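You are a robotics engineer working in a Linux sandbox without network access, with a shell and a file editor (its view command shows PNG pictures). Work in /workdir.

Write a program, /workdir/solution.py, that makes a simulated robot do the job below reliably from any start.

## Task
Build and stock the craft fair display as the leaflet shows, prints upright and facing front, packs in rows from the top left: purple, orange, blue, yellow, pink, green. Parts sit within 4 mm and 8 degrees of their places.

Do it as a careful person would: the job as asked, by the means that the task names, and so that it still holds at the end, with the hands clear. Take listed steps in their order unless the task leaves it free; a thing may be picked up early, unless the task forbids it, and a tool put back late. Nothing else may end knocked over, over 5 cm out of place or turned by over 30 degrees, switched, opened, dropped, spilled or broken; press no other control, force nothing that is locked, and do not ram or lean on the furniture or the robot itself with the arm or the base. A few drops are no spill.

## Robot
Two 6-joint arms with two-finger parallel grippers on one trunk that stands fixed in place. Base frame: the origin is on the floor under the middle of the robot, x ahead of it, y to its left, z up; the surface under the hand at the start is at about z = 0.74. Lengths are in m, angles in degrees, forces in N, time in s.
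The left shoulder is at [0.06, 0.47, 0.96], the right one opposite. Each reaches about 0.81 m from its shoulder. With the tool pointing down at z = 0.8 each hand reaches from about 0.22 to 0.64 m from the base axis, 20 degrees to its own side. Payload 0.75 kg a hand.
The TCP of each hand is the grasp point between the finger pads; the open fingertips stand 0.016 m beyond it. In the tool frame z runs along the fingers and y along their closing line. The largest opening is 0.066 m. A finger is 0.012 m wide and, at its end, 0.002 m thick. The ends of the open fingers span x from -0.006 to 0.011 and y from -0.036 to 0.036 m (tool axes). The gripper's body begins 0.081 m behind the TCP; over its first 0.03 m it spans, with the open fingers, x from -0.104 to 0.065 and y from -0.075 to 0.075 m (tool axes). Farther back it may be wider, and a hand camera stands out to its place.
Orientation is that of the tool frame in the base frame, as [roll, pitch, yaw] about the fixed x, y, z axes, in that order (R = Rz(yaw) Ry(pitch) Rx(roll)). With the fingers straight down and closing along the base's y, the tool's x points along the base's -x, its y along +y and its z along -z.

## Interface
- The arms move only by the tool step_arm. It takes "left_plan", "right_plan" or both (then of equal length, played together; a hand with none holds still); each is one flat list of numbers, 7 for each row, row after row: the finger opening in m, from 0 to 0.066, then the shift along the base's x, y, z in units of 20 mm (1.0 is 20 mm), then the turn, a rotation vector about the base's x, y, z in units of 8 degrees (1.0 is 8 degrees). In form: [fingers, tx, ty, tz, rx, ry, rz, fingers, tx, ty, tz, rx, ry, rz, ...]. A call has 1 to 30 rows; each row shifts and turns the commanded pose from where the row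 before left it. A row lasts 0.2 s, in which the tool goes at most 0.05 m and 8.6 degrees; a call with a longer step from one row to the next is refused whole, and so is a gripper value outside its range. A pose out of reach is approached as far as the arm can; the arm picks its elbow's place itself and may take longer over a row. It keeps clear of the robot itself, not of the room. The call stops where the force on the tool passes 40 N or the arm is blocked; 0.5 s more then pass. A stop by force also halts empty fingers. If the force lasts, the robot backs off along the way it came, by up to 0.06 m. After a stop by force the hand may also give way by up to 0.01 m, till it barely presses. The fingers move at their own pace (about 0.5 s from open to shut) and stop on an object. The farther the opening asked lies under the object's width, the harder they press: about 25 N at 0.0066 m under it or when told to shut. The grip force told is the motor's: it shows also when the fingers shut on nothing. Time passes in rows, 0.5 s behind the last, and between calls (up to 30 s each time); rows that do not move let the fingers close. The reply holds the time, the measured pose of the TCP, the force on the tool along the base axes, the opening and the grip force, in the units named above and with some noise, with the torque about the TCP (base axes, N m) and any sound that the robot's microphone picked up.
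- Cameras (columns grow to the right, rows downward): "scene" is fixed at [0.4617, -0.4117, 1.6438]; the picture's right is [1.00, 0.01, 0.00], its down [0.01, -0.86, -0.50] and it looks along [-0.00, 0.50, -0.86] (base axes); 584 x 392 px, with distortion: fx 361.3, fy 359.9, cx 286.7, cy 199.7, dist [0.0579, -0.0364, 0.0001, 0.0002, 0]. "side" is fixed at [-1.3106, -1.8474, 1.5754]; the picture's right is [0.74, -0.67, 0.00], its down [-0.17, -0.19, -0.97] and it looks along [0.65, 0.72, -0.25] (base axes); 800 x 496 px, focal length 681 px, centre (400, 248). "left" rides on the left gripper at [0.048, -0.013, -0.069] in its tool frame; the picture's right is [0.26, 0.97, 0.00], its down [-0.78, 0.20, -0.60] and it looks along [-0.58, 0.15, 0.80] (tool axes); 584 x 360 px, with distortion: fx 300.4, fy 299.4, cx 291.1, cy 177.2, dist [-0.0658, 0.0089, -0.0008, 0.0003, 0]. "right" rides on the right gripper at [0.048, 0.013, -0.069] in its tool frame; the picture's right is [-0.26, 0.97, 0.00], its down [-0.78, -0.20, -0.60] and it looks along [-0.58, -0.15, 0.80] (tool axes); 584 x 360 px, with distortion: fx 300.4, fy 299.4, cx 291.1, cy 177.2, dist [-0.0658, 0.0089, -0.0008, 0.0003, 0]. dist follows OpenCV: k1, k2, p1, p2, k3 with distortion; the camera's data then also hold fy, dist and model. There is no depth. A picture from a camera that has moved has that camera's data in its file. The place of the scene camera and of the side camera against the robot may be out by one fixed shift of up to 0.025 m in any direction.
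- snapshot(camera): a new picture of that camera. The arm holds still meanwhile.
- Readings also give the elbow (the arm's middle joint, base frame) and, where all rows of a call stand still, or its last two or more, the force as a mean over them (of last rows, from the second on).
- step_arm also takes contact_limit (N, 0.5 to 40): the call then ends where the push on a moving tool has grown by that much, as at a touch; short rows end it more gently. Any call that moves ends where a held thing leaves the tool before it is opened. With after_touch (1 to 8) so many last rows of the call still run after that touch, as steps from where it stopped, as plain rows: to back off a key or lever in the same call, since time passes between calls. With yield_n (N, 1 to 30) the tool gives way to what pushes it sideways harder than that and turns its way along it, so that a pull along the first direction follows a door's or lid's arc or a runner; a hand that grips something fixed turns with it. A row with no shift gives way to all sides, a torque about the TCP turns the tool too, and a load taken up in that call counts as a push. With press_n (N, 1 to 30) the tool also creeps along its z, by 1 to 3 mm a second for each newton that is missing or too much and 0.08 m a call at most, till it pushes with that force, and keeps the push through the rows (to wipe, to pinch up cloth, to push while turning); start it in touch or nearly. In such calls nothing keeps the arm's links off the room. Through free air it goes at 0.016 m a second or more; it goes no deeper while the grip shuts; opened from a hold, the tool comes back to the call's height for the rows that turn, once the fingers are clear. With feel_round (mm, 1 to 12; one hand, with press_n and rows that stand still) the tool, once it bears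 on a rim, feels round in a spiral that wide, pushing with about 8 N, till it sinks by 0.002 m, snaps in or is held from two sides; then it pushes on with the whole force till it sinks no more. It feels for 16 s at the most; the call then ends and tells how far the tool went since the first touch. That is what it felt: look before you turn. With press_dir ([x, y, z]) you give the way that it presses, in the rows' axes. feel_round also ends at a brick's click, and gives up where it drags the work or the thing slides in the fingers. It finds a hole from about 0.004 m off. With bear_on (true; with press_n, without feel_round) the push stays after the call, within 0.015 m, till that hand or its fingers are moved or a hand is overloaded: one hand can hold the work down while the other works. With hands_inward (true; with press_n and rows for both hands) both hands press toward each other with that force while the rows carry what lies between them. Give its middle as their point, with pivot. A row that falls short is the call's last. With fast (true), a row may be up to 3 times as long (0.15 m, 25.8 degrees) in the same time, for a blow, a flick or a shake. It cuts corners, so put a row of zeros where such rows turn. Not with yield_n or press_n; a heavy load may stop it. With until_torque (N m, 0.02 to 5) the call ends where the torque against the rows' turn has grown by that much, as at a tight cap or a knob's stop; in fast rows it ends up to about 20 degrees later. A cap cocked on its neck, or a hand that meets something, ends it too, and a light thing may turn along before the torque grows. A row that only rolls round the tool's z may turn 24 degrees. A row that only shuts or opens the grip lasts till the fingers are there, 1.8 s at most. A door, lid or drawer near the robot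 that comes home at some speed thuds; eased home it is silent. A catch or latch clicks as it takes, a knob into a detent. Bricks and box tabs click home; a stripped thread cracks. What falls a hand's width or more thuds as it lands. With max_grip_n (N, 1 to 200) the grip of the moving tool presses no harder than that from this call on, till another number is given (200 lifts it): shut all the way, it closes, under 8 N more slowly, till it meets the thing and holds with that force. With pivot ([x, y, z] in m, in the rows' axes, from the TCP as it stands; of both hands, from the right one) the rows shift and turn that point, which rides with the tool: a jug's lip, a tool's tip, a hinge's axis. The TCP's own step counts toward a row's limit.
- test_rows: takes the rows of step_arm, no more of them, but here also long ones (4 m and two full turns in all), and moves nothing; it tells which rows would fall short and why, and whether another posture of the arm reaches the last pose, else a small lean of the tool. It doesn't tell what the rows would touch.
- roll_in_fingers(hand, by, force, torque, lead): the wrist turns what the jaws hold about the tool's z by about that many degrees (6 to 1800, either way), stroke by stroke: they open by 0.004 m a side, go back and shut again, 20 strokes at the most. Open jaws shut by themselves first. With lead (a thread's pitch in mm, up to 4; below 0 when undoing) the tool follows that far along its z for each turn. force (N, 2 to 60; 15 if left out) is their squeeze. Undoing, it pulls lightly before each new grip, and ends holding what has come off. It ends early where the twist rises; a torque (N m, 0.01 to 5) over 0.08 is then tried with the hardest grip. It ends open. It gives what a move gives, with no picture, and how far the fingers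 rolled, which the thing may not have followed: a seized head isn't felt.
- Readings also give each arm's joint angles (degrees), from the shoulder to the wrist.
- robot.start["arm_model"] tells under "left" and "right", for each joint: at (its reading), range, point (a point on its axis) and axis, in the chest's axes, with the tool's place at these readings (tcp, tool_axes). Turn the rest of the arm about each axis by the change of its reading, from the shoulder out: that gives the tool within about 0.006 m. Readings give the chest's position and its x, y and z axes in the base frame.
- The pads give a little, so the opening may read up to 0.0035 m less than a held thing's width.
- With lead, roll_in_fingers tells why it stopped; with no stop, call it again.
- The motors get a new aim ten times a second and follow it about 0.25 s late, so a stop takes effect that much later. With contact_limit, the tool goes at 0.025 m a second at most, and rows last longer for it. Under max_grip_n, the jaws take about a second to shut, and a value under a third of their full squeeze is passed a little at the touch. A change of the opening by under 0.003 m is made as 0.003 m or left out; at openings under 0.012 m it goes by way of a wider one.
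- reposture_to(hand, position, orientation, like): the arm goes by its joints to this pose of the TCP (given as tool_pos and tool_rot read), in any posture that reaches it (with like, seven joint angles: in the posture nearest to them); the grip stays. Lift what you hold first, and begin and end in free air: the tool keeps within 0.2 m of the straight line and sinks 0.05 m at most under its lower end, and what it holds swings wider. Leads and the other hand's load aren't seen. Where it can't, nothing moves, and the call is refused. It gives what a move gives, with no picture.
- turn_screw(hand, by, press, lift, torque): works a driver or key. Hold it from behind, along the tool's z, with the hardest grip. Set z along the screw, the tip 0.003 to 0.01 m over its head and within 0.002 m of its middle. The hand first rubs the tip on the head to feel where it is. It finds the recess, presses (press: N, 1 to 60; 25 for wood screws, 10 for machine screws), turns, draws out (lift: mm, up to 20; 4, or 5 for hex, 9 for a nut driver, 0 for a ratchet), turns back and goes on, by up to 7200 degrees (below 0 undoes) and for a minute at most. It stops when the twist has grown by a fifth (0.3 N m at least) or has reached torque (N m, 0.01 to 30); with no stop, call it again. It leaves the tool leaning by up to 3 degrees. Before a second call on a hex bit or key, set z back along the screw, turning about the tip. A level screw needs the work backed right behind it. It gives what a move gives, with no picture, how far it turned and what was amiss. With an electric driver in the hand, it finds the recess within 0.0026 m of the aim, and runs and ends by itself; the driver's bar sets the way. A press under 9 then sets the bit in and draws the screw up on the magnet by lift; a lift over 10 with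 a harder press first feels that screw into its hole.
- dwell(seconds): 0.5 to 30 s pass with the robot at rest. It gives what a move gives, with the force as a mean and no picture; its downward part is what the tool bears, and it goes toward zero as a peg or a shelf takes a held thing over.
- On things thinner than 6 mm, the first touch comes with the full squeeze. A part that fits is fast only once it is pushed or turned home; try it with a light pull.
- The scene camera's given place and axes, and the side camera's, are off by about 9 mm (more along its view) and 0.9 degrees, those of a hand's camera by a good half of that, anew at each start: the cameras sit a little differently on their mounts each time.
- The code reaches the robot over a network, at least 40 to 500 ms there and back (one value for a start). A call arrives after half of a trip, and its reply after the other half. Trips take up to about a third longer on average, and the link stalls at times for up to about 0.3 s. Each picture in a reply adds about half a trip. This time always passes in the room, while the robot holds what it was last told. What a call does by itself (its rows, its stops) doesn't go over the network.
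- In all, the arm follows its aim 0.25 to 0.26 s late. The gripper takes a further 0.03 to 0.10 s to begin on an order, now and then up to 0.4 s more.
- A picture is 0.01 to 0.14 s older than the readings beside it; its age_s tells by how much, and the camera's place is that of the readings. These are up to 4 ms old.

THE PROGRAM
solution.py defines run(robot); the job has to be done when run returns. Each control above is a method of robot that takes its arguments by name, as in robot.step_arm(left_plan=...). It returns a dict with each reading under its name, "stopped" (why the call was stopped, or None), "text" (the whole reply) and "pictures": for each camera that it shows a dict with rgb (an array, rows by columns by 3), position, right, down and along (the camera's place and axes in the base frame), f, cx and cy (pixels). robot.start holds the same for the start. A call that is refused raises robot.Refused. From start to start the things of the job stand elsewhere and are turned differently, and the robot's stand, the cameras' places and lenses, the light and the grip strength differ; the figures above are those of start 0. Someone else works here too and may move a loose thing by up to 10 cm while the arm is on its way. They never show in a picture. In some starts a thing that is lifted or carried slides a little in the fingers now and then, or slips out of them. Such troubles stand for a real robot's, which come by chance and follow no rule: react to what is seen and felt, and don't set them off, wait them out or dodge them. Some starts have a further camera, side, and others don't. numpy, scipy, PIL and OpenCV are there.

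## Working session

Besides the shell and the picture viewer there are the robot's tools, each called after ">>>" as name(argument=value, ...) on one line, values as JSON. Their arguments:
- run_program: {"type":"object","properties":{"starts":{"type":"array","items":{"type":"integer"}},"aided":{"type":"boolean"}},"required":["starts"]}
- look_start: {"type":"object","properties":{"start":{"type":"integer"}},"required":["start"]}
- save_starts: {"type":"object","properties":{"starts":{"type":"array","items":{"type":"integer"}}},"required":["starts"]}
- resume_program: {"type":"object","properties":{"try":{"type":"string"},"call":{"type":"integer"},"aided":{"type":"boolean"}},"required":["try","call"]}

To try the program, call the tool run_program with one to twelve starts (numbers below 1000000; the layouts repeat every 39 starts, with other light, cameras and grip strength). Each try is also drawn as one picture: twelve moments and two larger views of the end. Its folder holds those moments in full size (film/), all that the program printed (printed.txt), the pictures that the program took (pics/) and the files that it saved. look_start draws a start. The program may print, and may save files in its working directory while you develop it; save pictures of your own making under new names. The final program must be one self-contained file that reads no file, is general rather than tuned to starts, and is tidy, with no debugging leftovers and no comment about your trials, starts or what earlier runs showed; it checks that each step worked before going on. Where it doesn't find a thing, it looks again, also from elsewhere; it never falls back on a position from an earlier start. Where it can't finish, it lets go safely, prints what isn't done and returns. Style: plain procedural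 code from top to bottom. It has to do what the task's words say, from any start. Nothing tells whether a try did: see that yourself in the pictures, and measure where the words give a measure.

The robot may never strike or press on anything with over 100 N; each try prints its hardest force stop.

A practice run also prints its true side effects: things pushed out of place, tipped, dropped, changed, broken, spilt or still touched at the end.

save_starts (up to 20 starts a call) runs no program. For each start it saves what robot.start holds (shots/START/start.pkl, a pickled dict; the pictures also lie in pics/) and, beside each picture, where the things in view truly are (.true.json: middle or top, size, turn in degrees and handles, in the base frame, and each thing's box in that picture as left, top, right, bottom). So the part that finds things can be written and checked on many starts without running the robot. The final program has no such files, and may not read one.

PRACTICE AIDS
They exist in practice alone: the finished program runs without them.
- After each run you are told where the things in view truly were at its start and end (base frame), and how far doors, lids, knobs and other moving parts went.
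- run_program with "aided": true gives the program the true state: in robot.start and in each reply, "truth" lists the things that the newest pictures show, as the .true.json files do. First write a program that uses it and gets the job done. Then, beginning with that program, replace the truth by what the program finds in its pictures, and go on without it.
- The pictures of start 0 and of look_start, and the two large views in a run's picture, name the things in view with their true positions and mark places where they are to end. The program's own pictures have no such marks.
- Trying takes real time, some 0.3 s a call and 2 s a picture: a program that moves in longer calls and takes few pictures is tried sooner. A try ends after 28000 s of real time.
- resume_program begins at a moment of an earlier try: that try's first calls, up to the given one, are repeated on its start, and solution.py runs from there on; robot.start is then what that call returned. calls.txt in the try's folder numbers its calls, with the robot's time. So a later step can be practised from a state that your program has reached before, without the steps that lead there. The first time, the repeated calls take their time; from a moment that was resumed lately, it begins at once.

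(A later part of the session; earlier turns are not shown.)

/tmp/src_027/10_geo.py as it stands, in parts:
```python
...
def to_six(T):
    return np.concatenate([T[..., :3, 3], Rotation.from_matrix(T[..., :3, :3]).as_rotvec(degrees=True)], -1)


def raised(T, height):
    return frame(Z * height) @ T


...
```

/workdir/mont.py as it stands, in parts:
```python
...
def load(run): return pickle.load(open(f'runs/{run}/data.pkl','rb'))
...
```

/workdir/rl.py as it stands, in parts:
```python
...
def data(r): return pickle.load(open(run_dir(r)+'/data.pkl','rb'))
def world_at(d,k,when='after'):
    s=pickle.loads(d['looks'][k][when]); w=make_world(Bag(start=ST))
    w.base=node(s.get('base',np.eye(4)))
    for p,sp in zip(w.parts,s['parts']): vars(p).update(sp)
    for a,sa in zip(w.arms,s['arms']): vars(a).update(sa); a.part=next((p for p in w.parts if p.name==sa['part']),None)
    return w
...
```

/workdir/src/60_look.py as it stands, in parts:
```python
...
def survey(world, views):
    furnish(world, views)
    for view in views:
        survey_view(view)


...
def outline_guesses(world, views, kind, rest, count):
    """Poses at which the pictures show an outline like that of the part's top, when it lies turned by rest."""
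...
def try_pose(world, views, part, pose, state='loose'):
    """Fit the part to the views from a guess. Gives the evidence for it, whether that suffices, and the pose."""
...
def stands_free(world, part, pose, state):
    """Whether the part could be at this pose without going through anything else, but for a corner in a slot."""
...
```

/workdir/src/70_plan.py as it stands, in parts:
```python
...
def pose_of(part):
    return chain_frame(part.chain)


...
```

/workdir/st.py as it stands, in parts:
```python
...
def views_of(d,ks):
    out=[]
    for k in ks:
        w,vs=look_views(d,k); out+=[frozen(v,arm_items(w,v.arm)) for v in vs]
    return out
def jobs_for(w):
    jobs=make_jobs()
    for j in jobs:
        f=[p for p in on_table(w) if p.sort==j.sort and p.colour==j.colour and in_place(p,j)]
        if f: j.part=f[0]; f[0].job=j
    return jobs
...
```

```bash
cd /workdir && cat src/70_plan.py
```

```text
# ---------------------------------------------------------------- planning: room, routes and views

MARGIN, BACK, HOVER = 24, 38, 18
PARKED = np.array([12, -15, 100, 0, 85, 0.0])


def pose_of(part):
    return chain_frame(part.chain)


def in_hand(arm):
    return chain_frame(arm.part.chain[1:])


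def other_arm(world, arm):
    return world.arms[arm is world.arms[0]]


def finger_gap(arm):
    return int(round(arm.grip_width if arm.part else arm.opening))


def fixed(world):
    """What stands fast, as obstacles."""
    return ([(shape, world.base.T if name == 'base' else np.eye(4)) for name, shape in world.fixtures.items()]
            + [(shape, np.eye(4)) for shape in world.room] + [(world.stand, world.arms[0].first_base @ inv(world.arms[0].shoulder))])


def bulks(parts):
    return [(p.kind.bulk, pose_of(p)) for p in parts]


def standing(world, but=None):
    return fixed(world) + bulks(p for p in on_table(world) if p is not but)


def arm_bodies(arm, q, opening=None):
    """The shapes of an arm and of what it holds, with their clouds and their frames at q."""
    upper, fore, tool = arm_frames(arm, q)
    shapes = [hand_shape(arm.side, finger_gap(arm) if opening is None else opening), *link_shapes()]
    bodies = [(shape, shape.cloud, F) for shape, F in zip(shapes, (tool, upper, fore))]
    if arm.part:
        bodies.append((arm.part.kind.bulk, arm.part.kind.cloud, tool @ in_hand(arm)))
    return bodies


def swept_by(arm, postures):
    return [(shape, F) for shape, _, frames in arm_bodies(arm, np.array(postures)) for F in frames]


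def room_for(arm, q, obstacles, most=MARGIN, opening=None):
    room = np.full(len(q), float(most))
    for _, cloud, frames in arm_bodies(arm, q, opening):
        close_in(room, cloud, frames, obstacles)
    return room


def posture_cost(q):
    """The price of a nearly stretched elbow or a nearly straight wrist; inf beyond the joints' limits."""
    cost = (np.maximum(48 - q[..., 2], 0) / 14) ** 2 + (np.maximum(32 - q[..., 4], 0) / 10) ** 2
    return np.where(((q > LOW) & (q < HIGH)).all(-1), cost, np.inf)


def room_cost(room):
    return np.where(room > 2.5, (12 / np.maximum(room, 1)) ** 2, np.inf)


def swing_cost(q, r):
    return np.abs((q - r) * [2, 2, 1.5, 1, 1, 1]).max(-1) / 100


def joint_line(arm, a, b):
    """Postures from a to b, with the rows that it takes to get to each."""
    path = np.linspace(a, b, int(np.abs((b - a) * [7, 7, 5, 2, 2, 1]).max() / 9) + 2)
    tool = tool_at(arm, path)
    far, angle = gap(tool[:-1], tool[1:])
    rows = np.maximum.reduce([far / 40, angle / 7.6, np.abs(np.diff(path, axis=0)).max(1) / 9])
    return path, np.r_[0, np.cumsum(rows + 1e-6)]


def escapes(arm, q):
    """Postures next to q that lead away from the table."""
    tool = tool_at(arm, q)
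    moved = joints_for(arm, np.array([raised(tool, 45), raised(tool, 100), raised(drawn_back(tool, 50), 15)]))
    options = np.vstack([moved, q - np.outer([7, 14, 24], np.eye(6)[1])])
    return [q] + list(options[np.isfinite(posture_cost(options)) & (np.abs(options - q).max(1) < 50)])


def find_route(arm, goal, obstacles):
    """The quickest route found that keeps its distance, with the most that it falls short of that distance."""
    start, rng = arm.plan[-1], np.random.default_rng(0)
    ends = np.array([start, goal])
    end_tools, end_room = tool_at(arm, ends), room_for(arm, ends, obstacles)
    checked = {}

    def overhang(path):
        """A mild price on carrying a part out to the table's front edge."""
        x = tool_at(arm, path)[:, 0, 3]
        return min(min(-190, end_tools[:, 0, 3].min() - 20) - x.min(), 60) / 20 if arm.part else -np.inf

    def shortfall(a, b):
        key = (*a, *b)
        if key not in checked:
            path = joint_line(arm, a, b)[0]
            far, angle = zip(*(gap(T, tool_at(arm, path)) for T in end_tools))
            wanted = (end_room[:, None] - 1.5 + 0.2 * (np.array(far) + np.array(angle))).min(0)
            checked[key] = max((np.minimum(wanted, MARGIN) - room_for(arm, path, obstacles)).max(), overhang(path))
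        return checked[key]

    def duration(route):
        return swing_cost(np.array(route[:-1]), np.array(route[1:])).sum()

    pairs = list(itertools.product(escapes(arm, start), escapes(arm, goal)))
    detours = np.clip((start + goal) / 2 + rng.normal([-8, -20, 10, 0, 0, 0], [15, 15, 15, 20, 20, 20], (12, 6)), LOW, HIGH)
    plain = sorted(([start, a, b, goal] for a, b in pairs), key=duration)
    roundabout = sorted(([start, a, c, b, goal] for a, b in pairs for c in detours), key=duration)
    best = None, np.inf
    for route in plain + roundabout:
        short = -np.inf
        for k in np.argsort([np.abs(b - a).max() for a, b in zip(route, route[1:])]):
            if short < best[1]:
                short = max(short, shortfall(route[k], route[k + 1]))
        if short < best[1]:
            best = route, short
        if best[1] <= 0 or len(checked) > (160 if best[1] > 4 else 70):
            break
    return best


def follow(arm, route):
    """Queue a route, slower at its ends and bends."""
    for a, b in zip(route, route[1:]):
        path, rows = joint_line(arm, a, b)
        if rows[-1] > 0.01:
            pace = np.ones(int(np.ceil(rows[-1] + 1.2)))
            pace[0], pace[-1] = 0.5, 0.3
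            at = np.cumsum(pace) / pace.sum() * rows[-1]
            add_rows(arm, np.array([np.interp(at, rows, joint) for joint in path.T]).T)


def make_way(world, arm, bodies, refuge):
    """Queue a move of the arm toward the posture refuge, till it is well clear of the bodies."""
    tool = tool_at(arm, arm.plan[-1])
    options = np.vstack([joints_for(arm, np.array([raised(tool, 70), raised(drawn_back(tool, 70), 60)])),
                         np.linspace(escapes(arm, arm.plan[-1])[-1], PARKED, 7)])
    options = options[np.isfinite(posture_cost(options))] if refuge is None else refuge[None]
    clear = np.flatnonzero(room_for(arm, options, bodies + standing(world), MARGIN + 20) >= MARGIN + 20 * (refuge is None))
    travel(world, arm, options[clear[0]] if len(clear) else PARKED)


def travel(world, arm, goal, then=(), refuge=None):
    """Queue a safe move to the posture goal, with the other arm clear of it and of the postures in then."""
    other, table = other_arm(world, arm), standing(world)
    if len(then) and room_for(arm, np.array([goal, *then]), swept_by(other, other.plan[-1:])).min() < MARGIN:
        make_way(world, other, swept_by(arm, [arm.plan[-1], goal, *then]), refuge)
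    route, short = find_route(arm, goal, table + swept_by(other, other.plan[-1:]))
    if short > 4 and len(then) and not other.part and np.abs(other.plan[-1] - PARKED).max() > 5:
        travel(world, other, PARKED)
        return travel(world, arm, goal)
    if short > MARGIN - 10:
        raise Setback(f'no free way for the {arm.name} arm')
    path, meanwhile = np.vstack([joint_line(arm, a, b)[0] for a, b in zip(route, route[1:])]), other.plan[len(arm.rows):-1]
    if meanwhile and room_for(arm, path[::2], swept_by(other, meanwhile[::2]), MARGIN + 10).min() < MARGIN + 10:
        pause(arm, len(other.rows) - len(arm.rows))
    pause(other, max(len(arm.rows) - len(other.rows), 0) * bool(other.rows))
    follow(arm, route)


def stand_by(arm, T, obstacles):
    """A pose near T that has room for the errors of a quick move, and from which the way to T is straight."""
    ways = unit([Z, Z - 0.4 * X, Z - X, Z + 0.4 * X, Z - T[:3, 2]])
    steps = np.arange(0, 85, 12.0)
    poses = frame(ways[:, None] * steps[:, None]) @ T
    q = joints_for(arm, poses.reshape(-1, 4, 4))
    room = np.where(np.isfinite(posture_cost(q)), room_for(arm, q, obstacles, MARGIN - 2), -9).reshape(len(ways), -1)
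    usable = np.cumprod(room > room[:, :1] - 1, 1)
    return poses[np.unravel_index(np.argmax(usable * (100 + room - 0.08 * steps)), room.shape)]


def hidden(eye, points, obstacles):
    blocked = np.zeros(len(points), bool)
    for shape, T in obstacles:
        local = inv(T)
        blocked |= ray_hits(shape, put(local, eye), (points - eye) @ local[:3, :3].T) < 1
    return blocked


def past_fingers(arm, points):
    """Which points, given in the frame of the arm's camera, lie in its picture and clear of its open fingers."""
    rays, eye = cells((-0.95, 0.96), (-0.55, 0.56), 0.025) + Z, arm.mount.T
    clear = ~hidden(put(eye, 12 * Z), put(eye, 300 * rays.reshape(-1, 3)), [(hand_shape(arm.side, WIDE_OPEN), np.eye(4))])
    clear = np.pad(clear.reshape(rays.shape[:2]), 1)
    index = np.round((points[..., :2] / np.maximum(points[..., 2:], 1) - rays[0, 0, :2]) / 0.025).astype(int) + 1
    index = np.clip(index, 0, np.array(clear.shape) - 1)
    return clear[index[..., 0], index[..., 1]]


def find_view(world, arm, points, near, far, others, slope=(15, 80), wish=0.7, heading=(-126, 126)):
    """A posture from which the arm's camera sees the points, clear of the table's things and of the others;
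    None if there is none. wish is what the sight is worth against the way there."""
    rng, count = np.random.default_rng(world.effort), 5000
    down, heading, distance = (rng.uniform(*span, count) for span in (np.radians(slope), np.radians(heading), (near, far)))
    sight = np.c_[np.cos(down) * np.cos(heading), np.cos(down) * np.sin(heading), -np.sin(down)]
    right = unit(np.cross(sight, rng.normal(size=(count, 3))))
    targets = points.mean(0) + rng.normal(size=(count, 3)) * points.std(0) / 2
    cameras = frame(targets - sight * distance[:, None], np.stack([right, np.cross(sight, right), sight], -1)) @ spin(0, 9)
    q = joints_for(arm, cameras @ inv(arm.mount.T))
    cost = 0.5 * posture_cost(q) + 1.2 * swing_cost(q, arm.plan[-1]) + distance / 100
    cameras, q, cost = (v[np.isfinite(cost)] for v in (cameras, q, cost))
    framed = past_fingers(arm, put(inv(cameras), points))
    order = np.argsort(cost + wish / (framed.mean(1) + 0.02) ** 1.5)
    obstacles, chosen = standing(world) + others, []
    for some in np.array_split(order, 1 + len(order) // 200):
        chosen += list(some[room_for(arm, q[some], obstacles, MARGIN + 6, WIDE_OPEN) >= MARGIN + 6][:40 - len(chosen)])
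        if len(chosen) >= 20:
            break
    for k in chosen:
        cost[k] += wish / ((framed[k] & ~hidden(cameras[k, :3, 3], points, obstacles)).mean() + 0.02) ** 1.5
    return q[min(chosen, key=lambda k: cost[k])] if chosen else None


# ---------------------------------------------------------------- planning: grips and handovers

HANDOVER_COST = 7


def some_grips(grips, rows):
    return Bag(T=grips.T[rows], width=grips.width[rows], cost=grips.cost[rows], lean=grips.lean, sink=grips.sink)


def held_grip(arm):
    return Bag(T=inv(in_hand(arm))[None], width=np.array([arm.grip_width]), cost=np.zeros(1), lean=np.eye(4), sink=0)


def grip_costs(kind, grips):
    """The price of a grip by itself: far from the part's middle, its weight has a long lever."""
    return grips.cost + (length(put(grips.T, PAD) - kind.shape.centre) / 60) ** 2


def station_costs(arm, kind, grips, pose, lift, obstacles):
    """The price of taking or leaving the part at pose with each grip, and the posture there."""
    T = pose @ grips.lean @ grips.T
    stops = np.stack([T, drawn_back(T, 12), drawn_back(T, 25), drawn_back(T, BACK), raised(T, lift / 2), raised(T, lift)])
    q = joints_for(arm, stops[[0, 3, 5]])
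    lever = (np.cross(put(pose, kind.shape.centre) - put(T, PAD), Z) * T[:, :3, 1]).sum(1)
    looking_up = np.maximum((T @ arm.mount.T)[:, 2, 2] + 0.5, 0)
    cost = posture_cost(q).max(0) + (lever / 30) ** 2 + 3 * looking_up + swing_cost(q[0], PARKED) / 2
    cost[np.abs(q - q[0]).max((0, 2)) > 40] = np.inf
    for width in np.unique(grips.width):
        rows = np.flatnonzero(np.isfinite(cost) & (grips.width == width))
        room = np.full(len(rows), 14.0)
        for k, stop in enumerate(stops[:, rows]):
            close_in(room, hand_shape(arm.side, opening_for(width) if k < 4 else int(width)).cloud, stop, obstacles)
        close_in(room, link_shapes()[1].cloud, arm_frames(arm, q[0, rows])[1], obstacles)
        cost[rows] += room_cost(room)
    return cost, q[0]


def hands_room(giver, given, taken):
    """The room between the two hands for each pair of grips, as one comes in and the other leaves."""
    room = np.full(len(given.T), 16.0)
    for a, b in set(zip(given.width, taken.width)):
        rows = np.flatnonzero((given.width == a) & (taken.width == b))
        part = room[rows]
        for leave, come in [(0, 0), (0, 19), (19, 0), (0, BACK), (BACK, 0)]:
            frames = inv(drawn_back(given.T[rows], leave)) @ drawn_back(taken.T[rows], come)
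            close_in(part, hand_shape(-giver.side, opening_for(b)).cloud, frames,
                     [(hand_shape(giver.side, opening_for(a)), np.eye(4))])
        room[rows] = part
    return room


def best_pairs(giver, given, before, taken, after, limit, count=4):
    """The cheapest pairs of grips that fit on the part together, as (price, giver's grip, taker's grip)."""
    i, j = np.flatnonzero(before < limit), np.flatnonzero(after < limit)
    i, j = np.repeat(i, len(j)), np.tile(j, len(i))
    spine = np.array([(3, 0, 10), (0, 0, -10), (0, 0, -30), (0, 0, -50), (0, 0, -85), (0, 60, -85), (0, -60, -85),
                      (50, 0, -80), (-85, 0, -115), (0, 0, -140)])
    girth = np.array([8, 13, 20, 26, 22, 18, 18, 10, 20, 38])
    order = np.argsort(before[i] + after[j], kind='stable')
    pairs = []
    for first in range(0, min(len(order), 60000), 1500):
        a, b = i[order[first:first + 1500]], j[order[first:first + 1500]]
        if before[a[0]] + after[b[0]] + 1 > limit:
            break
        apart = length(put(given.T[a], spine)[:, :, None] - put(taken.T[b], spine)[:, None]) - girth - girth[:, None]
        likely = apart.min((1, 2)) > np.where(np.maximum(given.width[a], taken.width[b]) > 30, -8, 4)
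        a, b = a[likely], b[likely]
        price = before[a] + after[b] + 1.5 * room_cost(hands_room(giver, some_grips(given, a), some_grips(taken, b)))
        pairs = sorted(pairs + [p for p in zip(price, a, b) if p[0] < limit])[:count]
        if len(pairs) == count:
            limit = pairs[-1][0]
    return pairs


def find_meeting(world, giver, given, taken, near, onward, part):
    """Where in the air the part can change hands: its pose, or None. near and onward are the two arms'
    postures before and after; given and taken are single grips."""
    taker, rng, count = other_arm(world, giver), np.random.default_rng(world.effort), 3000
    between = (giver.base[:3, 3] + taker.base[:3, 3]) / 2
    middles = np.c_[rng.uniform(-150, -30, count), between[1] + rng.uniform(-110, 110, count), rng.uniform(150, 290, count)]
    swings = rng.normal(size=(count, 3)) * rng.uniform(10, 80, (count, 1))
    R = Rotation.from_rotvec(swings, degrees=True).as_matrix() @ (tool_at(giver, near) @ inv(given.T[0]))[:3, :3]
    poses = frame(middles, R) @ frame(-part.kind.shape.centre)
    stops = [joints_for(arm, np.stack([poses @ g.T, drawn_back(poses @ g.T, BACK + 15)])) for arm, g in ((giver, given), (taker, taken))]
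    cost = 2 * (swing_cost(stops[0][0], near) + swing_cost(stops[1][0], onward)) + swing_cost(stops[1][0], taker.q)
    for q in stops:
        cost += 2 * posture_cost(q - [0, 0, 12, 0, 8, 0]).max(0) + np.where(np.abs(q[1] - q[0]).max(1) < 30, 0, np.inf)
    chosen = np.argsort(cost)[:150]
    chosen = chosen[np.isfinite(cost[chosen])]
    room, table = np.full(len(chosen), MARGIN + 6.0), standing(world, part)
    close_in(room, part.kind.cloud, poses[chosen], table)
    for arm, q, grip in zip((giver, taker), stops, (given, taken)):
        for k in (0, 1):
            close_in(room, hand_shape(arm.side, opening_for(grip.width[0])).cloud, tool_at(arm, q[k, chosen]), table)
    for k in chosen[room >= MARGIN + 6][:20]:
        bodies = [arm_bodies(arm, q[:, k], 20)[:3] for arm, q in zip((giver, taker), stops)]
        spare = np.full(2, float(MARGIN))
        for mine, theirs in (bodies, bodies[::-1]):
            for _, cloud, frames in mine:
                close_in(spare, cloud, frames, [(shape, F[0]) for shape, _, F in theirs[1:]])
        if spare.min() >= MARGIN:
            return poses[k]
    return None


def ends_for(world, part, goal, lift, obstacles):
    """For each arm, the price of leaving the part at its goal with each grip, the way round and the posture."""
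    ends = {}
    for arm in world.arms:
        found = [station_costs(arm, part.kind, part.kind.grips, goal @ spin(2, t), lift, obstacles) for t in part.kind.turns]
        cost, q = (np.array(column) for column in zip(*found))
        way, rows = cost.argmin(0), np.arange(cost.shape[1])
        ends[arm.name] = Bag(cost=cost[way, rows] + grip_costs(part.kind, part.kind.grips), q=q[way, rows])
    return ends


def plan_from(world, part, arm, grips, before, postures, ends, limit, twice=False):
    """The cheapest way on from one of the grips by a handover, or by two, as a plan; None if there is none."""
    taker, all_grips = other_arm(world, arm), part.kind.grips
    after, onward = ends[taker.name].cost, ends[taker.name].q
    if twice:
        between, after = grip_costs(part.kind, all_grips), np.full(len(after), np.inf)
        firsts = best_pairs(arm, grips, before, all_grips, between, limit, 300)
        usable = np.where(np.isin(np.arange(len(after)), [b for _, _, b in firsts]), between, np.inf)
        for price, a, _ in reversed(best_pairs(taker, all_grips, usable, all_grips, ends[arm.name].cost, limit, 12)):
            after[a] = price + HANDOVER_COST
        onward = np.tile(PARKED, (len(after), 1))
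    for price, a, b in best_pairs(arm, grips, before, all_grips, after, limit - HANDOVER_COST, 8):
        given, taken = some_grips(grips, [a]), some_grips(all_grips, [b])
        pose = find_meeting(world, arm, given, taken, postures[a], onward[b], part)
        if pose is not None:
            return Bag(cost=price + HANDOVER_COST, part=part, arm=arm, grip=given, taken=taken, meeting=pose)
    return None


def lift_for(part):
    return (part.kind.depth if part.state == 'placed' else HOLDER_DEPTH * (part.state == 'stored')) + HOVER + 6


def ways_to_take(world, part, pose, obstacles):
    """For each arm and each set of grips: the price of taking the part at pose with each grip, and the posture."""
    for arm, grips in itertools.product(world.arms, [part.kind.grips] + part.kind.makeshifts * (part.state == 'loose')):
        yield arm, grips, *station_costs(arm, part.kind, grips, pose, lift_for(part), obstacles)


def plan_pick(world, parts, ends, limit=90):
    """The cheapest of the parts to bring to the goal, with the arm and the grip to take it by.
    After repeated setbacks, the choice is varied."""
    best, starts, rng = None, [], np.random.default_rng(world.effort)
    for part in parts:
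        for arm, grips, cost, q in ways_to_take(world, part, pose_of(part), standing(world, part)):
            cost = cost + rng.random(len(cost)) * 5 * max(world.effort - 1, 0)
            starts.append((cost + grip_costs(part.kind, grips), q, part, arm, grips))
            if not grips.sink:
                total = cost + grips.cost - part.kind.grips.cost + ends[arm.name].cost + swing_cost(q, ends[arm.name].q)
                if total.min() < limit:
                    limit = total.min()
                    best = Bag(cost=limit, part=part, arm=arm, grip=some_grips(grips, [total.argmin()]), taken=None)
    for twice in (False, True):
        for cost, q, part, arm, grips in sorted(starts, key=lambda s: s[0].min()):
            if cost.min() + HANDOVER_COST * (1 + 3 * twice) < limit:
                plan = plan_from(world, part, arm, grips, cost, q, ends, limit, twice)
                if plan:
                    best, limit = plan, plan.cost
    return best
```

```bash
cd /workdir && cat src/80_skill.py; cat st.py; cat g5.py; sed -n 1,80p rl.py
```

```text
# ---------------------------------------------------------------- handling

def move(world, touching=()):
    """Play the queued rows. A stop or a lost part is a setback."""
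    stopped = play(world, touching)
    for arm in world.arms:
        if arm.part and arm.width < 0.5 * arm.held_width:
            part, arm.grip_width = let_go(arm, 'missing'), None
            raise Setback(f'the {part.name} has slipped out')
    if stopped:
        raise Setback(f'stopped: {stopped}')


def line_up(world, arm, T, miss, tries=4):
    """Correct the tool toward T till miss() is about 1 or less. Tells whether nothing was in the way."""
    for k in range(tries):
        if miss() < 1 + 0.25 * k:
            break
        was = arm.node.T
        glide(arm, T, 6)
        move(world)
        if k and gap(was, arm.node.T)[0] < 0.15 * (gap(T, arm.node.T)[0] - 3):
            forget_push(arm)
            return False
    return True


def take_hold(arm, part, grip):
    """Note that the part rides on the arm now; the pads have centred it and set it square to them."""
    nominal = inv(grip.T[0] @ frame(PAD))
    slip = to_six(inv(arm.node.T @ frame(PAD)) @ pose_of(part) @ inv(nominal)) * [1, 0, 1, 0, 1, 0]
    part.node, part.state = node(from_six(slip)), 'held'
    part.chain = [arm.node, node(frame(PAD)), part.node, node(nominal)]
    arm.part, arm.held_width = part, arm.width


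def let_go(arm, state):
    part, arm.part = arm.part, None
    set_down(part, pose_of(part), state)
    return part


def stand_off(arm, T, width, obstacles, least=BACK):
    """How far behind the grip T the hand is clear, and whether its fingers can open wide there."""
    backs = np.arange(BACK, 115, 12.0)
    q = joints_for(arm, np.array([drawn_back(T, back) for back in backs]))
    narrow, wide = (room_for(arm, q, obstacles, 18, opening) for opening in (opening_for(width), WIDE_OPEN))
    usable = np.cumprod(np.r_[True, (np.isfinite(posture_cost(q)) & (narrow > 2.5))[1:]])
    k = np.argmax(usable * (100 + narrow + 4 * (wide > 14) - 0.06 * np.abs(backs - least)))
    return backs[k], WIDE_OPEN if wide[k] > 14 else opening_for(width)


def go_empty(world, arm, goal, opening, then=()):
    """Queue a move of an empty hand; its fingers open further only at the end."""
    arm.opening = min(arm.opening, opening)
    travel(world, arm, goal, then)
    arm.opening = opening
    for row in arm.rows[-2:]:
        row[0] = opening / 1000
    pause(arm, 1)


def close_on(world, arm, part, grip):
    """Put the open fingers round the part and shut them. Tells whether they have stopped on it."""
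    T, width = pose_of(part) @ grip.lean @ grip.T[0], grip.width[0]
    tips, spare = corners((-5, 10), (0,), (-5, 16)), opening_for(width) - width
    arm.grip_width = width
    set_opening(arm, opening_for(width), 1)
    for aim, step, allowed, tries in [(drawn_back(T, 27), 12, [3, np.clip(spare / 4, 1.2, 2.5), 6], 3),
                                      (T, 8, [2, min(spare / 5, 1.2), 2], 2 + 2 * bool(grip.sink))]:
        def miss():
            return (np.abs((put(arm.node.T, tips) - put(aim, tips)) @ T[:3, :3]) / allowed).max()

        glide(arm, aim, step)
        move(world)
        if not line_up(world, arm, aim, miss, tries):
            return False
    if grip.sink:
        glide(arm, drawn_back(T, -grip.sink), 3)
        move(world, [arm])
    set_opening(arm, 0, 2)
    move(world, [arm])
    return -4 < arm.width - width < 3 and arm.width > 0.8


def back_off(world, arm):
    """Open the fingers and draw them straight back till they are clear."""
    width, other, arm.grip_width = arm.grip_width, other_arm(world, arm), None
    set_opening(arm, opening_for(width), 2)
    move(world, [arm])
    back = stand_off(arm, arm.node.T, width, standing(world) + swept_by(other, [other.q]))[0]
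    glide(arm, drawn_back(arm.node.T, back), 12)
    move(world)


def pick_up(world, plan):
    arm, part, grip = plan.arm, plan.part, plan.grip
    T, lift = pose_of(part) @ grip.lean @ grip.T[0], lift_for(part)
    back, opening = stand_off(arm, T, grip.width[0], standing(world), BACK + 12)
    go_empty(world, arm, joints_for(arm, drawn_back(T, back)), opening, [joints_for(arm, T)])
    move(world)
    nearby = [p for p in on_table(world) if p.state == 'loose' and p is not part
              and distance_to(p.kind.bulk, put(inv(pose_of(p)) @ T, PAD)) < 180]
    was, m = pose_of(part), look(world, [arm], [part] + nearby)
    if not sees(m, part):
        set_down(part, was, part.state)
        if not m or world.effort < 2 * (part.state != 'stored') + 2 * refutes(m, part):
            raise Setback(f'the {part.name} is not seen where it was')
    if world.effort < 2 and any(refutes(m, p) for p in nearby):
        raise Setback('something has been moved')
    cost = station_costs(arm, part.kind, grip, pose_of(part), lift, standing(world, part))[0][0]
    if gap(was, pose_of(part))[1] > 30 or cost > 3 * plan.cost + 20:
        raise Setback(f'the {part.name} needs another grip')
    if not close_on(world, arm, part, grip):
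        raise Setback(f'the grip on the {part.name} has missed')
    take_hold(arm, part, grip)
    glide(arm, raised(arm.node.T, lift), 8)
    move(world)


def hand_over(world, plan):
    giver, taker, part, grip = plan.arm, other_arm(world, plan.arm), plan.part, plan.taken
    T, meeting = plan.meeting @ grip.T[0], joints_for(giver, plan.meeting @ inv(in_hand(giver)))
    back, opening = stand_off(taker, T, grip.width[0], standing(world) + swept_by(giver, [meeting]), BACK + 24)
    travel(world, giver, meeting, [meeting])
    go_empty(world, taker, joints_for(taker, drawn_back(T, back)), opening)
    move(world)
    if not sees(look(world, [taker, giver], [part]), part):
        raise Setback(f'the {part.name} is not seen in the hand')
    if gap(plan.meeting, pose_of(part))[1] > 30 or hands_room(giver, held_grip(giver), grip)[0] < 2:
        raise Setback(f'the {part.name} has slid too far to be handed over')
    if not close_on(world, taker, part, grip):
        raise Setback(f'the other hand has missed the {part.name}')
    let_go(giver, 'held')
    take_hold(taker, part, grip)
    back_off(world, giver)


def aim_of(job):
    """The job's goal, shifted as far as what it rests on stands off its own place."""
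    shifts = [np.zeros(3)] * (not job.rests_on)
    for under in job.rests_on:
        point, half = job.goal[:3, 3].copy(), under.part.kind.shape.half[1]
        point[1] = np.clip(point[1], *around(under.goal[1, 3], half))
        shifts.append(put(pose_of(under.part) @ inv(under.goal), point) - point)
    return frame(np.mean(shifts, 0) * [1, 1, 0]) @ job.goal


def way_round(part, goal):
    """Of the part's equal ways round, the pose that is nearest to the goal."""
    return min((pose_of(part) @ spin(2, t) for t in part.kind.turns), key=lambda T: gap(T, goal)[1])


def in_place(part, job):
    points, T = np.vstack([part.kind.seat, part.kind.shape.centre]), way_round(part, job.goal)
    return length(put(T, points) - put(job.goal, points)).max() < 3.8 and gap(T, job.goal)[1] < 7


def watch_post(world, watcher, points, others, frontal):
    """A posture from which an empty hand's camera sees the points; with frontal, from the front if it can."""
    for (steep, wide), (near, far) in itertools.product([(50, 45)] * frontal + [(80, 126)], [(130, 230), (230, 380)]):
        q = find_view(world, watcher, points, near, far, others, (15, steep), heading=(-wide, wide))
        if q is not None:
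            return q
    raise Setback('no place to look from')


def put_in(world, arm, job, way):
    """Lower the held part into its place while the other hand watches, let go, and look how it sits."""
    part, kind, watcher = arm.part, arm.part.kind, other_arm(world, arm)
    supports = [under.part for under in job.rests_on]
    gates = [0] if job.state == 'loose' else kind.gates

    def tool_for(height):
        return raised(aim_of(job), height) @ spin(2, way) @ inv(in_hand(arm))

    def observe(touching=()):
        was, m = pose_of(part), look(world, [watcher, arm], [part] + supports, touching=touching)
        if gap(was, pose_of(part))[1] > 30:
            raise Setback(f'the {part.name} is held another way round')
        if not touching and any(refutes(m, p) for p in supports):
            raise Setback(f'what the {part.name} is to rest on is not in its place')
        return sees(m, part, 0.55)

    def miss():
        return put(pose_of(part) @ spin(2, -way), kind.seat) - put(aim_of(job), kind.seat)

    def lower(T, touching=()):
        glide(arm, T, 4)
        move(world, touching)

    def come_down():
        """Line the part up on its way down to the first gate. Tells whether nothing was in its way."""
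        for height, step, allowed in ((HOVER, 10, 1.6), (11, 4, 2), (5, 4, 0.9)):
            glide(arm, tool_for(gates[0] + height), step)
            move(world)
            if not line_up(world, arm, tool_for(gates[0] + height - 1), lambda: np.abs(miss()[:, :2]).max() / allowed, 3):
                return False
        return True

    def pass_gate(gate):
        nudge = np.zeros(3)
        for radius in (0, 0, 1.5, 0, 2.5):
            T = frame(nudge) @ tool_for(max(gate - 7, -2.5))
            if radius:
                add_rows(arm, joints_for(arm, frame(radius * turn(Z, np.arange(1, 9) * 60.0) @ X) @ T))
            lower(T, [arm])
            if miss()[:, 2].mean() < max(gate - 4, 1.8):
                return True
            nudge = np.clip(nudge - 0.8 * miss().mean(0) * [1, 1, 0], -3, 3)
        return False

    above = tool_for(gates[0] + HOVER)
    poses = [stand_by(arm, above, standing(world)), above, tool_for(0), drawn_back(tool_for(0), BACK)]
    stops = list(joints_for(arm, np.array(poses)))
    points = put(raised(job.goal, gates[0] + 4), np.vstack([kind.seat, kind.shape.centre]))
    post = watch_post(world, watcher, points, swept_by(arm, stops), part.sort in PRINTED and len(part.ways) > 1)
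    travel(world, arm, stops[0], stops, post)
    go_empty(world, watcher, post, WIDE_OPEN)
    move(world)
    for attempt in range(4):
        if not observe():
            raise Setback(f'the {part.name} is not seen in the hand')
        if come_down() and all(pass_gate(gate) for gate in gates) and miss()[:, 2].mean() > 1.8:
            lower(tool_for(-2), [arm])
        if observe([arm]) and miss()[:, 2].max() < max(gates[-1] - 4, 2.2) and np.abs(miss()[:, :2]).max() < 4.5:
            break
        forget_push(arm)
        glide(arm, raised(arm.node.T, gates[0] + HOVER + 6 - miss()[:, 2].min()), 8)
        move(world)
    else:
        raise Setback(f'the {part.name} does not go in')
    if miss()[:, 2].min() > 2.5:
        lower(tool_for(-1), [arm])
    let_go(arm, job.state)
    set_down(part, way_round(part, job.goal), job.state)
    back_off(world, arm)
    m = look(world, [watcher, arm], [part] + supports)
    if job.state != 'loose' and not (sees(m, part, 0.55) and in_place(part, job)):
        raise Setback(f'the {part.name} does not sit right')


def get_clear(world):
    """After a setback: take open fingers off what they are round, and lift what is held clear of the rest."""
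    for arm in world.arms:
        arm.rows, arm.plan = [], [arm.q]
    for arm in world.arms:
        if arm.grip_width and not arm.part:
            back_off(world, arm)
    for arm in world.arms:
        if arm.part:
            lifts, room = np.arange(0, 70, 6.0), np.full(12, 10.0)
            close_in(room, arm.part.kind.cloud, frame(lifts[:, None] * Z) @ pose_of(arm.part), standing(world))
            if room.argmax():
                glide(arm, raised(arm.node.T, lifts[room.argmax()] + 6), 8)
                move(world)
# helpers to redo take_stock offline
exec(open('/workdir/rl.py').read())
def views_of(d,ks):
    out=[]
    for k in ks:
        w,vs=look_views(d,k); out+=[frozen(v,arm_items(w,v.arm)) for v in vs]
    return out
def jobs_for(w):
    jobs=make_jobs()
    for j in jobs:
        f=[p for p in on_table(w) if p.sort==j.sort and p.colour==j.colour and in_place(p,j)]
        if f: j.part=f[0]; f[0].job=j
    return jobs
def crop(v,c,r,scale,names=None):
    pc=put(inv(chain_frame(v.chain)),c); px=project(v,pc)
    if pc[2]<20 or not in_picture(v,px): return None
    R=r*v.lens[0]/pc[2]; im=draw(v,scale,names,flip=False); x0,y0=np.maximum(px-R,0)*scale; x1,y1=(px+R)*scale
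    return cv2.resize(im[int(y0):int(y1),int(x0):int(x1)],(380,380))
exec(open('st.py').read())
d=data('028_start65'); views=views_of(d,range(55,67)); w=world_at(d,66); jobs=jobs_for(w)
p=next(p for p in w.parts if p.name=='pack 6'); print(p.state,p.seen,len(wedged_guesses(p)),wedged_guesses(w.parts[8]))
survey(w,views); find_anywhere(w,views,p); print(p.state,to_six(pose_of(p)).round(1),p.ways)
review(w,jobs,views); print(p.state,to_six(pose_of(p)).round(1))
job=next(j for j in jobs if not j.part); plan=plan_pick(w,[p],ends_of(w,p,job)); print(job.name,plan and plan.cost)
# helpers for logged runs
exec(open('/workdir/dev.py').read()); exec(src('10','20','30','40','50','60','70','8','90'))
import os
if os.path.exists('/tmp/kinds.pkl') and os.path.getmtime('/tmp/kinds.pkl')>os.path.getmtime('/workdir/src/30_kit.py'): K=pickle.load(open('/tmp/kinds.pkl','rb'))
else: K=part_kinds(); pickle.dump(K,open('/tmp/kinds.pkl','wb'))
part_kinds=lambda:K
ST=pickle.load(open('/workdir/shots/0/start.pkl','rb'))
def run_dir(r): return sorted(glob.glob(f'/workdir/runs/{r}*'))[0]
def data(r): return pickle.load(open(run_dir(r)+'/data.pkl','rb'))
def world_at(d,k,when='after'):
    s=pickle.loads(d['looks'][k][when]); w=make_world(Bag(start=ST))
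    w.base=node(s.get('base',np.eye(4)))
    for p,sp in zip(w.parts,s['parts']): vars(p).update(sp)
    for a,sa in zip(w.arms,s['arms']): vars(a).update(sa); a.part=next((p for p in w.parts if p.name==sa['part']),None)
    return w
def pic_view(d,i,w):
    n,name,png,lens,q,width=d['pics'][i]; arm=w.arms[name=='right']
    v=Bag(rgb=cv2.imdecode(png,cv2.IMREAD_COLOR).astype(np.float32),lens=lens,chain=[arm.node,arm.mount],arm=arm,q=q,width=width); v.items=table_items(w)+arm_items(w,arm); return v
def look_views(d,k,when='after'):
    w=world_at(d,k,when); return w,[pic_view(d,i,w) for i in d['looks'][k]['pics']]
if __name__=='__main__' and sys.argv[0].endswith('rl.py'):
    d=data(sys.argv[1]); ims=[];lab=[]
    for k in eval(sys.argv[2]):
        w,vs=look_views(d,k,sys.argv[5] if len(sys.argv)>5 else 'after')
        for v in vs: ims.append(draw(v,float(sys.argv[4]) if len(sys.argv)>4 else 1.3)); lab.append(f'{k} {v.arm.name}')
    montage(ims,int(sys.argv[3]),'/workdir/v/m.png',1,lab)
```

```bash
cd /workdir && cat runs/029_start117/printed.txt | tail -20; head -c 5000 runs/029_start117/log.txt; cat > g6.py <<'EOF'
exec(open('st.py').read())
d=data('029_start117'); print(len(d['looks']))
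n=len(d['looks'])
views=views_of(d,range(n)); w=world_at(d,n-1); jobs=jobs_for(w)
for p in w.parts: print(p.name,p.state,to_six(pose_of(p)).round(1))
p=next(p for p in w.parts if p.state=='missing'); survey(w,views)
for rests in p.kind.rests:
    for rest in rests:
        for pose in outline_guesses(w,views,p.kind,rest,8):
            r=try_pose(w,views,p,pose)
            print(to_six(pose).round(0), stands_free(w,p,raised(pose,13),'loose'), round(r[0],1), r[1], to_six(r[2]).round(0))
    print()
EOF
OMP_NUM_THREADS=1 python g6.py; python - <<'EOF'
import json,glob
for f in glob.glob('/workdir/shots/0/pics/*scene*.true.json'):
    for t in (lambda j: j if isinstance(j,list) else j.get('things',j))(json.load(open(f))): print(t)
EOF
```

```text
stopped: out of reach
Not done: left side, right side, bottom shelf, middle shelf, top shelf, sign, purple pack, orange pack, blue pack, yellow pack, pink pack, green pack, tester spray, price tag
sim 97 s, real 356 s, cpu 60 s, from 08:36:18, calls 30, done 0
   4.3     play n1 l 9 at [ 482.1  380.2 1170.5] miss [-0.2 -0.   7.6] dq [-0.42 -0.36 -0.61  1.31 -0.02 -1.19] w 66.0 F [ 6.6 -1.7  4. ]
   4.3     play n1 r 10 at [ 481.  -379.3 1172.6] miss [-1.3  0.9  9.7] dq [-0.34 -0.39 -1.09  1.5   0.69 -1.52] w 66.0 F [4.7 1.  3.4]
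   5.7     play n4 l 2 at [ 483.5  380.4 1161.7] miss [ 1.2  0.2 -1.2] dq [-0.41  0.29 -0.14  1.08  0.06 -1.15] w 35.9 F [0.2 0.2 1.8]
   5.7     play n4 r 2 at [ 484.6 -381.2 1160.1] miss [ 2.3 -1.  -2.8] dq [-0.09  0.38  0.12 -0.29 -0.41  0.21] w 35.9 F [-0.1 -0.8  1.8]
  12.1     play n8 l 18 at [-132.4  307.1  290.7] miss [-3.1 -0.2 -2.9] dq [ 0.28 -0.38  0.46 -0.88 -0.24  0.54] w 66.0 F [5.2 0.7 0.9]
  12.1     play n8 r 19 at [ -11.4 -417.6  291.2] miss [ 0.7 -0.   0.9] dq [-0.02  0.11 -0.29  0.03  0.18 -0.31] w 66.0 F [-4.6  0.7 -0.1]
  12.1   look#0 n9 0.3s known 0.86/374 l [13.4 10.1  1.8  1.   1.2  1.8]
  12.1   look#1 n10 0.4s known 0.92/529 r [  1.4   7.8 -20.6  -3.7   2.5  -1.3]
  15.6     play n11 l 5 at [-43.9 328.1 269.9] miss [ 0.6 -0.6  1.1] dq [ 0.14  0.   -0.24 -0.1   0.06  0.3 ] w 66.0 F [-4.8 -1.5 -1.1]
  15.6     play n11 r 7 at [ -65.  -322.8  372.8] miss [-0.8 -0.9  0.7] dq [-0.19 -0.29  0.4   0.35 -0.07 -0.18] w 66.0 F [ 1.1 -0.1 -1.7]
  15.6   look#2 n12 0.3s known 0.79/348 l [-2.5  0.  -1.2 -0.3 -0.2 -0.2]
  15.6   look#3 n13 0.4s known 0.89/685 r [ 1.9 -1.2 -1.4  0.   0.4 -0.3]
  20.8     play n14 l 10 at [-36.9 270.3 237.7] miss [-0.4 -0.4 -1.1] dq [ 0.03  0.26 -0.09  0.06  0.24  0.34] w 66.0 F [-6.4  0.6 -0.8]
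  20.8     play n14 r 15 at [-159.5 -298.6  230.6] miss [ 0.5  1.1 -0.5] dq [ 0.17  0.37 -0.43 -0.18  0.25  0.36] w 66.0 F [-1.6 -1.2  1.3]
  20.8   look#4 n15 0.2s known 0.87/331 l [-0.5 -0.4 -0.3  0.1 -0.1 -0.2]
  20.8   look#5 n16 0.4s known 0.89/896 r [ 0.3  1.1  0.4 -0.  -0.   0. ]
  25.1     play n17 l 10 at [-126.7  354.8  239.2] miss [ 0.   0.8 -0.3] dq [-0.13  0.21 -0.14 -0.04  0.22 -0.04] w 66.0 F [ 6.8 -0.7  0.1]
  25.1     play n17 r 7 at [-126.4 -193.7  241.5] miss [-0.4 -0.7  0.5] dq [-0.05 -0.17  0.2   0.07  0.03  0.17] w 66.0 F [-6.  -7.4 -3. ]
  25.1   look#6 n18 0.2s known 0.96/322 l [ 0.3  0.1 -0.   0.   0.1  0.1]
  25.1   look#7 n19 0.4s known 0.90/837 r [-0.   0.4 -0.5 -0.  -0.1 -0. ]
  25.1 TAKE_STOCK
  61.3     play n20 l 25 at [ -3.9 268.4 217.8] miss [-0.3 -1.5 -2.4] dq [ 0.22  0.36  0.07 -0.14  0.    0.53] w 66.0 F [-1.1  0.4  2. ]
  61.3     play n20 r 10 at [-114.7 -391.6  216.1] miss [ 0.5  1.2 -1. ] dq [-0.02  0.26 -0.36  0.25  0.03  0.04] w 66.0 F [ 4.5  3.7 -1.8]
  61.3   look#8 n21 0.2s known 0.73/193 l [-0.6  0.4  0.6 -0.2 -0.3  0. ]
  61.3   look#9 n22 0.2s known 0.95/374 r [ 0.9  0.5  0.5 -0.2  0.1 -0.2]
  68.2     play n23 l 11 at [ 14.1 274.5 256. ] miss [0.1 1.1 1.3] dq [-0.13 -0.39  0.3  -0.06 -0.36 -0.06] w 66.0 F [-4.4  3.6  0.3]
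  68.2     play n23 r 21 at [  37.4 -429.5  265.8] miss [-0.9  1.7 -1.2] dq [ 0.29 -0.09  0.24 -0.23 -0.25 -0.33] w 66.0 F [ 5.3  0.5 -1.7]
  68.2   look#10 n24 0.2s known 0.71/177 l [ 0.2 -0.3  0.4 -0.   0.   0. ]
  68.2   look#11 n25 0.2s known 0.90/466 r [-0.5  0.5 -0.1  0.1  0.   0. ]
  86.1     play n26 l 8 at [-63.5  84.6 312.6] miss [-0.6  0.2 -0.4] dq [ 0.02 -0.19  0.27  0.22 -0.13 -0.07] w 66.0 F [-4.   6.8 -1.8]
  86.1     play n26 r 12 at [-266.3 -520.3  226. ] miss [ 0.1 -0.2 -2.5] dq [ 0.11  0.41  0.15 -0.13 -0.55 -0.16] w 66.0 F [ 3.9 -2.3 -1.9]
  86.1   look#12 n27 0.2s known 0.86/278 l [ 0.4 -0.1  0.1  0.1 -0.2 -0. ]
  86.1   look#13 n28 0.2s known 0.91/602 r [-0.1  0.1  0.6 -0.2 -0.2 -0.1]
  90.8   TEXT right hand out of reach, approached as far as the arm can: row 8 (row 8: the arm would meet the robot's body; short by 0.004 m and 1.0 degrees)
  90.8     play n29 l 6 at [  2.3 101.2 212.7] miss [ 1.1  0.4 -0.5] dq [-0.09  0.09  0.04 -0.21 -0.16  0.11] w 66.0 F [-2.   1.5  1.1]
  90.8     play n29 r 9 at [-309.9 -452.1  263.7] miss [ 3.2 -0.7 -3.9] dq [ 0.87  0.58  0.2  -0.03 -1.86 -0.94] w 66.0 F [ 2.9 -2.2  0.4]
  90.8 GET_CLEAR  real 347
  96.8     play n30 l 26 at [-129.6  298.5  340.2] miss [-0.5  0.5 -6.3] dq [-0.34 -0.66  1.89  0.41 -1.93 -1.66] w 66.0 F [ 5.1 -1.9  3.1]
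  96.8     play n30 r 13 at [-132.9 -507.3  350.7] miss [-3.6 -1.3  2.3] dq [-0.31 -0.29 -0.23  0.32  1.12 -0.13] w 66.0 F [-3.4 -1.  -2.3]
  96.8 left errors [-0.01  0.38 -0.33 -0.22 -0.12  0.02 -0.61 -0.05 -0.41  1.51  1.26 -2.56  0.    0.   -0.02  0.4  -0.04  0.  ] mount [ 0.83  1.51 -4.61  0.19  0.32  0.04] board [493.54 106.7  750.34   0.07  -0.09   0.13]
  96.8 right errors [-0.32  0.36 -0.52  0.14 -0.19 -0.02 -0.27 -0.21  0.24  4.4  -0.49 -2.42  0.    0.01 -0.08 -0.02 -0.13  0.  ] mount [-0.84 -4.85 -3.94  0.28 -0.09 -0.18] board [484.87 116.54 746.33  -0.14  -0.01   1.01]
14
side 1 stored [  15. -205.    3.    0.    0.    0.]
side 2 stored [  15. -253.    3.    0.    0.    0.]
pack 1 stored [-115. -315.    2.    0.    0.    0.]
pack 2 stored [-115. -393.    2.    0.    0.    0.]
pack 3 stored [ -20. -315.    2.    0.    0.    0.]
pack 4 stored [ -20. -393.    2.    0.    0.    0.]
pack 5 stored [  75. -315.    2.    0.    0.    0.]
pack 6 stored [  75. -393.    2.    0.    0.    0.]
shelf 1 loose [-61.5 311.9   1.    0.1   4.2   0. ]
shelf 2 loose [-163.   290.     0.1   -0.4    0.   172.7]
shelf 3 missing [0. 0. 0. 0. 0. 0.]
sign stored [ 85. 310.   2.   0.   0.   0.]
spray loose [-180.7   86.1    0.1    0.1   -0.  -158.3]
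tag stored [-130.  130.    2.    0.    0.    0.]
[ 169. -555.   -8.    0.    0.   90.] True -71.4 False [ 165. -560.   -5.  -17.   18.   89.]
[223. 411.  -8.   0.   0.   0.] False -78.8 False [212. 411. -16.  -1.  44.   0.]
[ 223. -375.   -8.    0.    0.    0.] True -105.5 False [ 233. -377.   -4.    1.    2.   -2.]
[-119. -540.   -8.    0.    0.   92.] True -127.4 False [-115. -559.   -6.  -12.   12.   89.]
[-221.  222.   -8.    0.    0.  178.] True -77.9 False [-219.  222.  -20.  -47.   -2.  173.]
[235. -21.  -8.   0.   0. 176.] True 17.9 True [233. -21. -17.  40.  -4. 167.]
[-239.   -9.   -8.    0.    0.    0.] True -76.2 False [-238.   -8.  -11.    1.   -6.   -2.]
[238.  36.  -8.   0.   0. 168.] False 14.6 True [241.  36. -16.  41.  -3. 166.]
[ 169. -563.    2.  -71.   68.   71.] True -57.1 False [ 168. -568.    5.  -81.   79.   60.]
[ 243.  414.    2. -126.    2.  126.] False -10.0 False [255. 414.   7. 157.  -2. -87.]
[-207.  243.    2. -127.    0.  127.] True -99.4 False [-211.  243.   -4.  152.   -0.  -96.]
[ 209. -336.    2.    0.   90.    0.] True -96.9 False [ 206. -337.    4.    1.   83.   -1.]
[ 231. -369.    2. -127.    0.  127.] True -124.6 False [ 232. -369.    0. -106.   -4.  145.]
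[ 231. -354.    2. -127.    0.  127.] True -119.6 False [ 225. -354.    6. -104.   -1.  145.]
[-207.  189.    2. -127.    0.  127.] True -41.3 False [-212.  189.   -3.  150.   -1.  -98.]
[-256.  108.    2.    0.   90.    0.] True -8.6 False [-264.  111.   -7.    0.  115.    0.]
[ 169. -555.   14. -127.  127.    0.] True -32.0 False [ 164. -553.   15.  114. -114.   21.]
[ 193. -555.   14. -127.  127.    0.] True -24.7 False [ 193. -553.   12.  117. -116.   20.]
[226. 411.  14.   0. 180.   0.] False -79.8 False [ 225.  411.    8.   -0. -144.    0.]
[ 220. -363.   14. -180.    3.    0.] True -76.1 False [ 216. -363.   16. -179.    4.   -5.]
[-221.  252.   14.    0.  180.    0.] True -129.2 False [-235.  254.   18.    1.  167.   -0.]
[-221.  210.   14. -180.    3.    0.] True -135.2 False [-235.  211.   17. -178.    2.  -26.]
[-236. -267.   14.    0.  180.    0.] True -63.3 False [-238. -267.   17.   -0. -152.   -0.]
[-221.  294.   14.    0.  180.    0.] True -134.1 False [-235.  294.   17.    1.  166.    1.]

{'name': 'stepped side', 'centre': [0.511, -0.099, 0.831], 'size': [0.006, 0.141, 0.161], 'yaw': -90.0, 'tilt': 0, 'foot_top_z': [0.751, 0.912], 'box': [289, 237, 356, 264]}
{'name': 'stepped side', 'centre': [0.511, -0.147, 0.831], 'size': [0.006, 0.141, 0.161], 'yaw': -90.0, 'tilt': 0, 'foot_top_z': [0.751, 0.912], 'box': [289, 258, 358, 283]}
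{'name': 'slotted shelf', 'centre': [0.332, 0.396, 0.759], 'size': [0.22, 0.02, 0.022], 'yaw': -97.0, 'tilt': 0, 'foot_top_z': [0.748, 0.77], 'box': [248, 97, 262, 143]}
{'name': 'slotted shelf', 'centre': [0.435, 0.418, 0.759], 'size': [0.22, 0.02, 0.022], 'yaw': -90.0, 'tilt': 0, 'foot_top_z': [0.748, 0.77], 'box': [287, 82, 294, 137]}
{'name': 'slotted shelf', 'centre': [0.607, 0.356, 0.759], 'size': [0.22, 0.02, 0.022], 'yaw': 90.0, 'tilt': 0, 'foot_top_z': [0.748, 0.77], 'box': [340, 95, 352, 154]}
{'name': 'navy sign', 'centre': [0.58, 0.416, 0.782], 'size': [0.22, 0.004, 0.064], 'yaw': -90.0, 'tilt': 0, 'foot_top_z': [0.75, 0.814], 'box': [334, 71, 341, 136]}
{'name': 'pink sticker pack', 'centre': [0.57, -0.209, 0.781], 'size': [0.06, 0.004, 0.062], 'yaw': -90.0, 'tilt': 0, 'foot_top_z': [0.75, 0.812], 'box': [343, 289, 350, 322]}
{'name': 'green sticker pack', 'centre': [0.38, -0.287, 0.781], 'size': [0.06, 0.004, 0.062], 'yaw': -90.0, 'tilt': 0, 'foot_top_z': [0.75, 0.812], 'box': [257, 324, 263, 358]}
{'name': 'blue sticker pack', 'centre': [0.57, -0.287, 0.781], 'size': [0.06, 0.004, 0.062], 'yaw': -90.0, 'tilt': 0, 'foot_top_z': [0.75, 0.812], 'box': [346, 325, 352, 360]}
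{'name': 'yellow sticker pack', 'centre': [0.475, -0.209, 0.781], 'size': [0.06, 0.004, 0.062], 'yaw': -90.0, 'tilt': 0, 'foot_top_z': [0.75, 0.812], 'box': [303, 288, 305, 321]}
{'name': 'purple sticker pack', 'centre': [0.38, -0.209, 0.781], 'size': [0.06, 0.004, 0.062], 'yaw': -90.0, 'tilt': 0, 'foot_top_z': [0.75, 0.812], 'box': [260, 287, 265, 321]}
{'name': 'orange sticker pack', 'centre': [0.475, -0.287, 0.781], 'size': [0.06, 0.004, 0.062], 'yaw': -90.0, 'tilt': 0, 'foot_top_z': [0.75, 0.812], 'box': [303, 324, 306, 359]}
{'name': 'price tag', 'centre': [0.365, 0.236, 0.78], 'size': [0.045, 0.003, 0.06], 'yaw': -90.0, 'tilt': 0, 'foot_top_z': [0.75, 0.81], 'box': [264, 137, 267, 160]}
{'name': 'purple tester spray', 'centre': [0.307, 0.189, 0.799], 'size': [0.049, 0.034, 0.102], 'yaw': -157.0, 'tilt': 0, 'foot_top_z': [0.748, 0.85], 'box': [234, 144, 254, 174]}
{'name': 'display base', 'centre': [0.495, 0.106, 0.755], 'size': [0.34, 0.152, 0.014], 'yaw': -90.0, 'tilt': 0, 'foot_top_z': [0.748, 0.762], 'box': [282, 143, 341, 252]}
{'name': 'display board', 'centre': [0.465, 0.106, 0.752], 'size': [0.87, 0.32, 0.024], 'yaw': -90.0, 'tilt': 0, 'foot_top_z': [0.74, 0.764], 'box': [226, 81, 373, 368]}
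```

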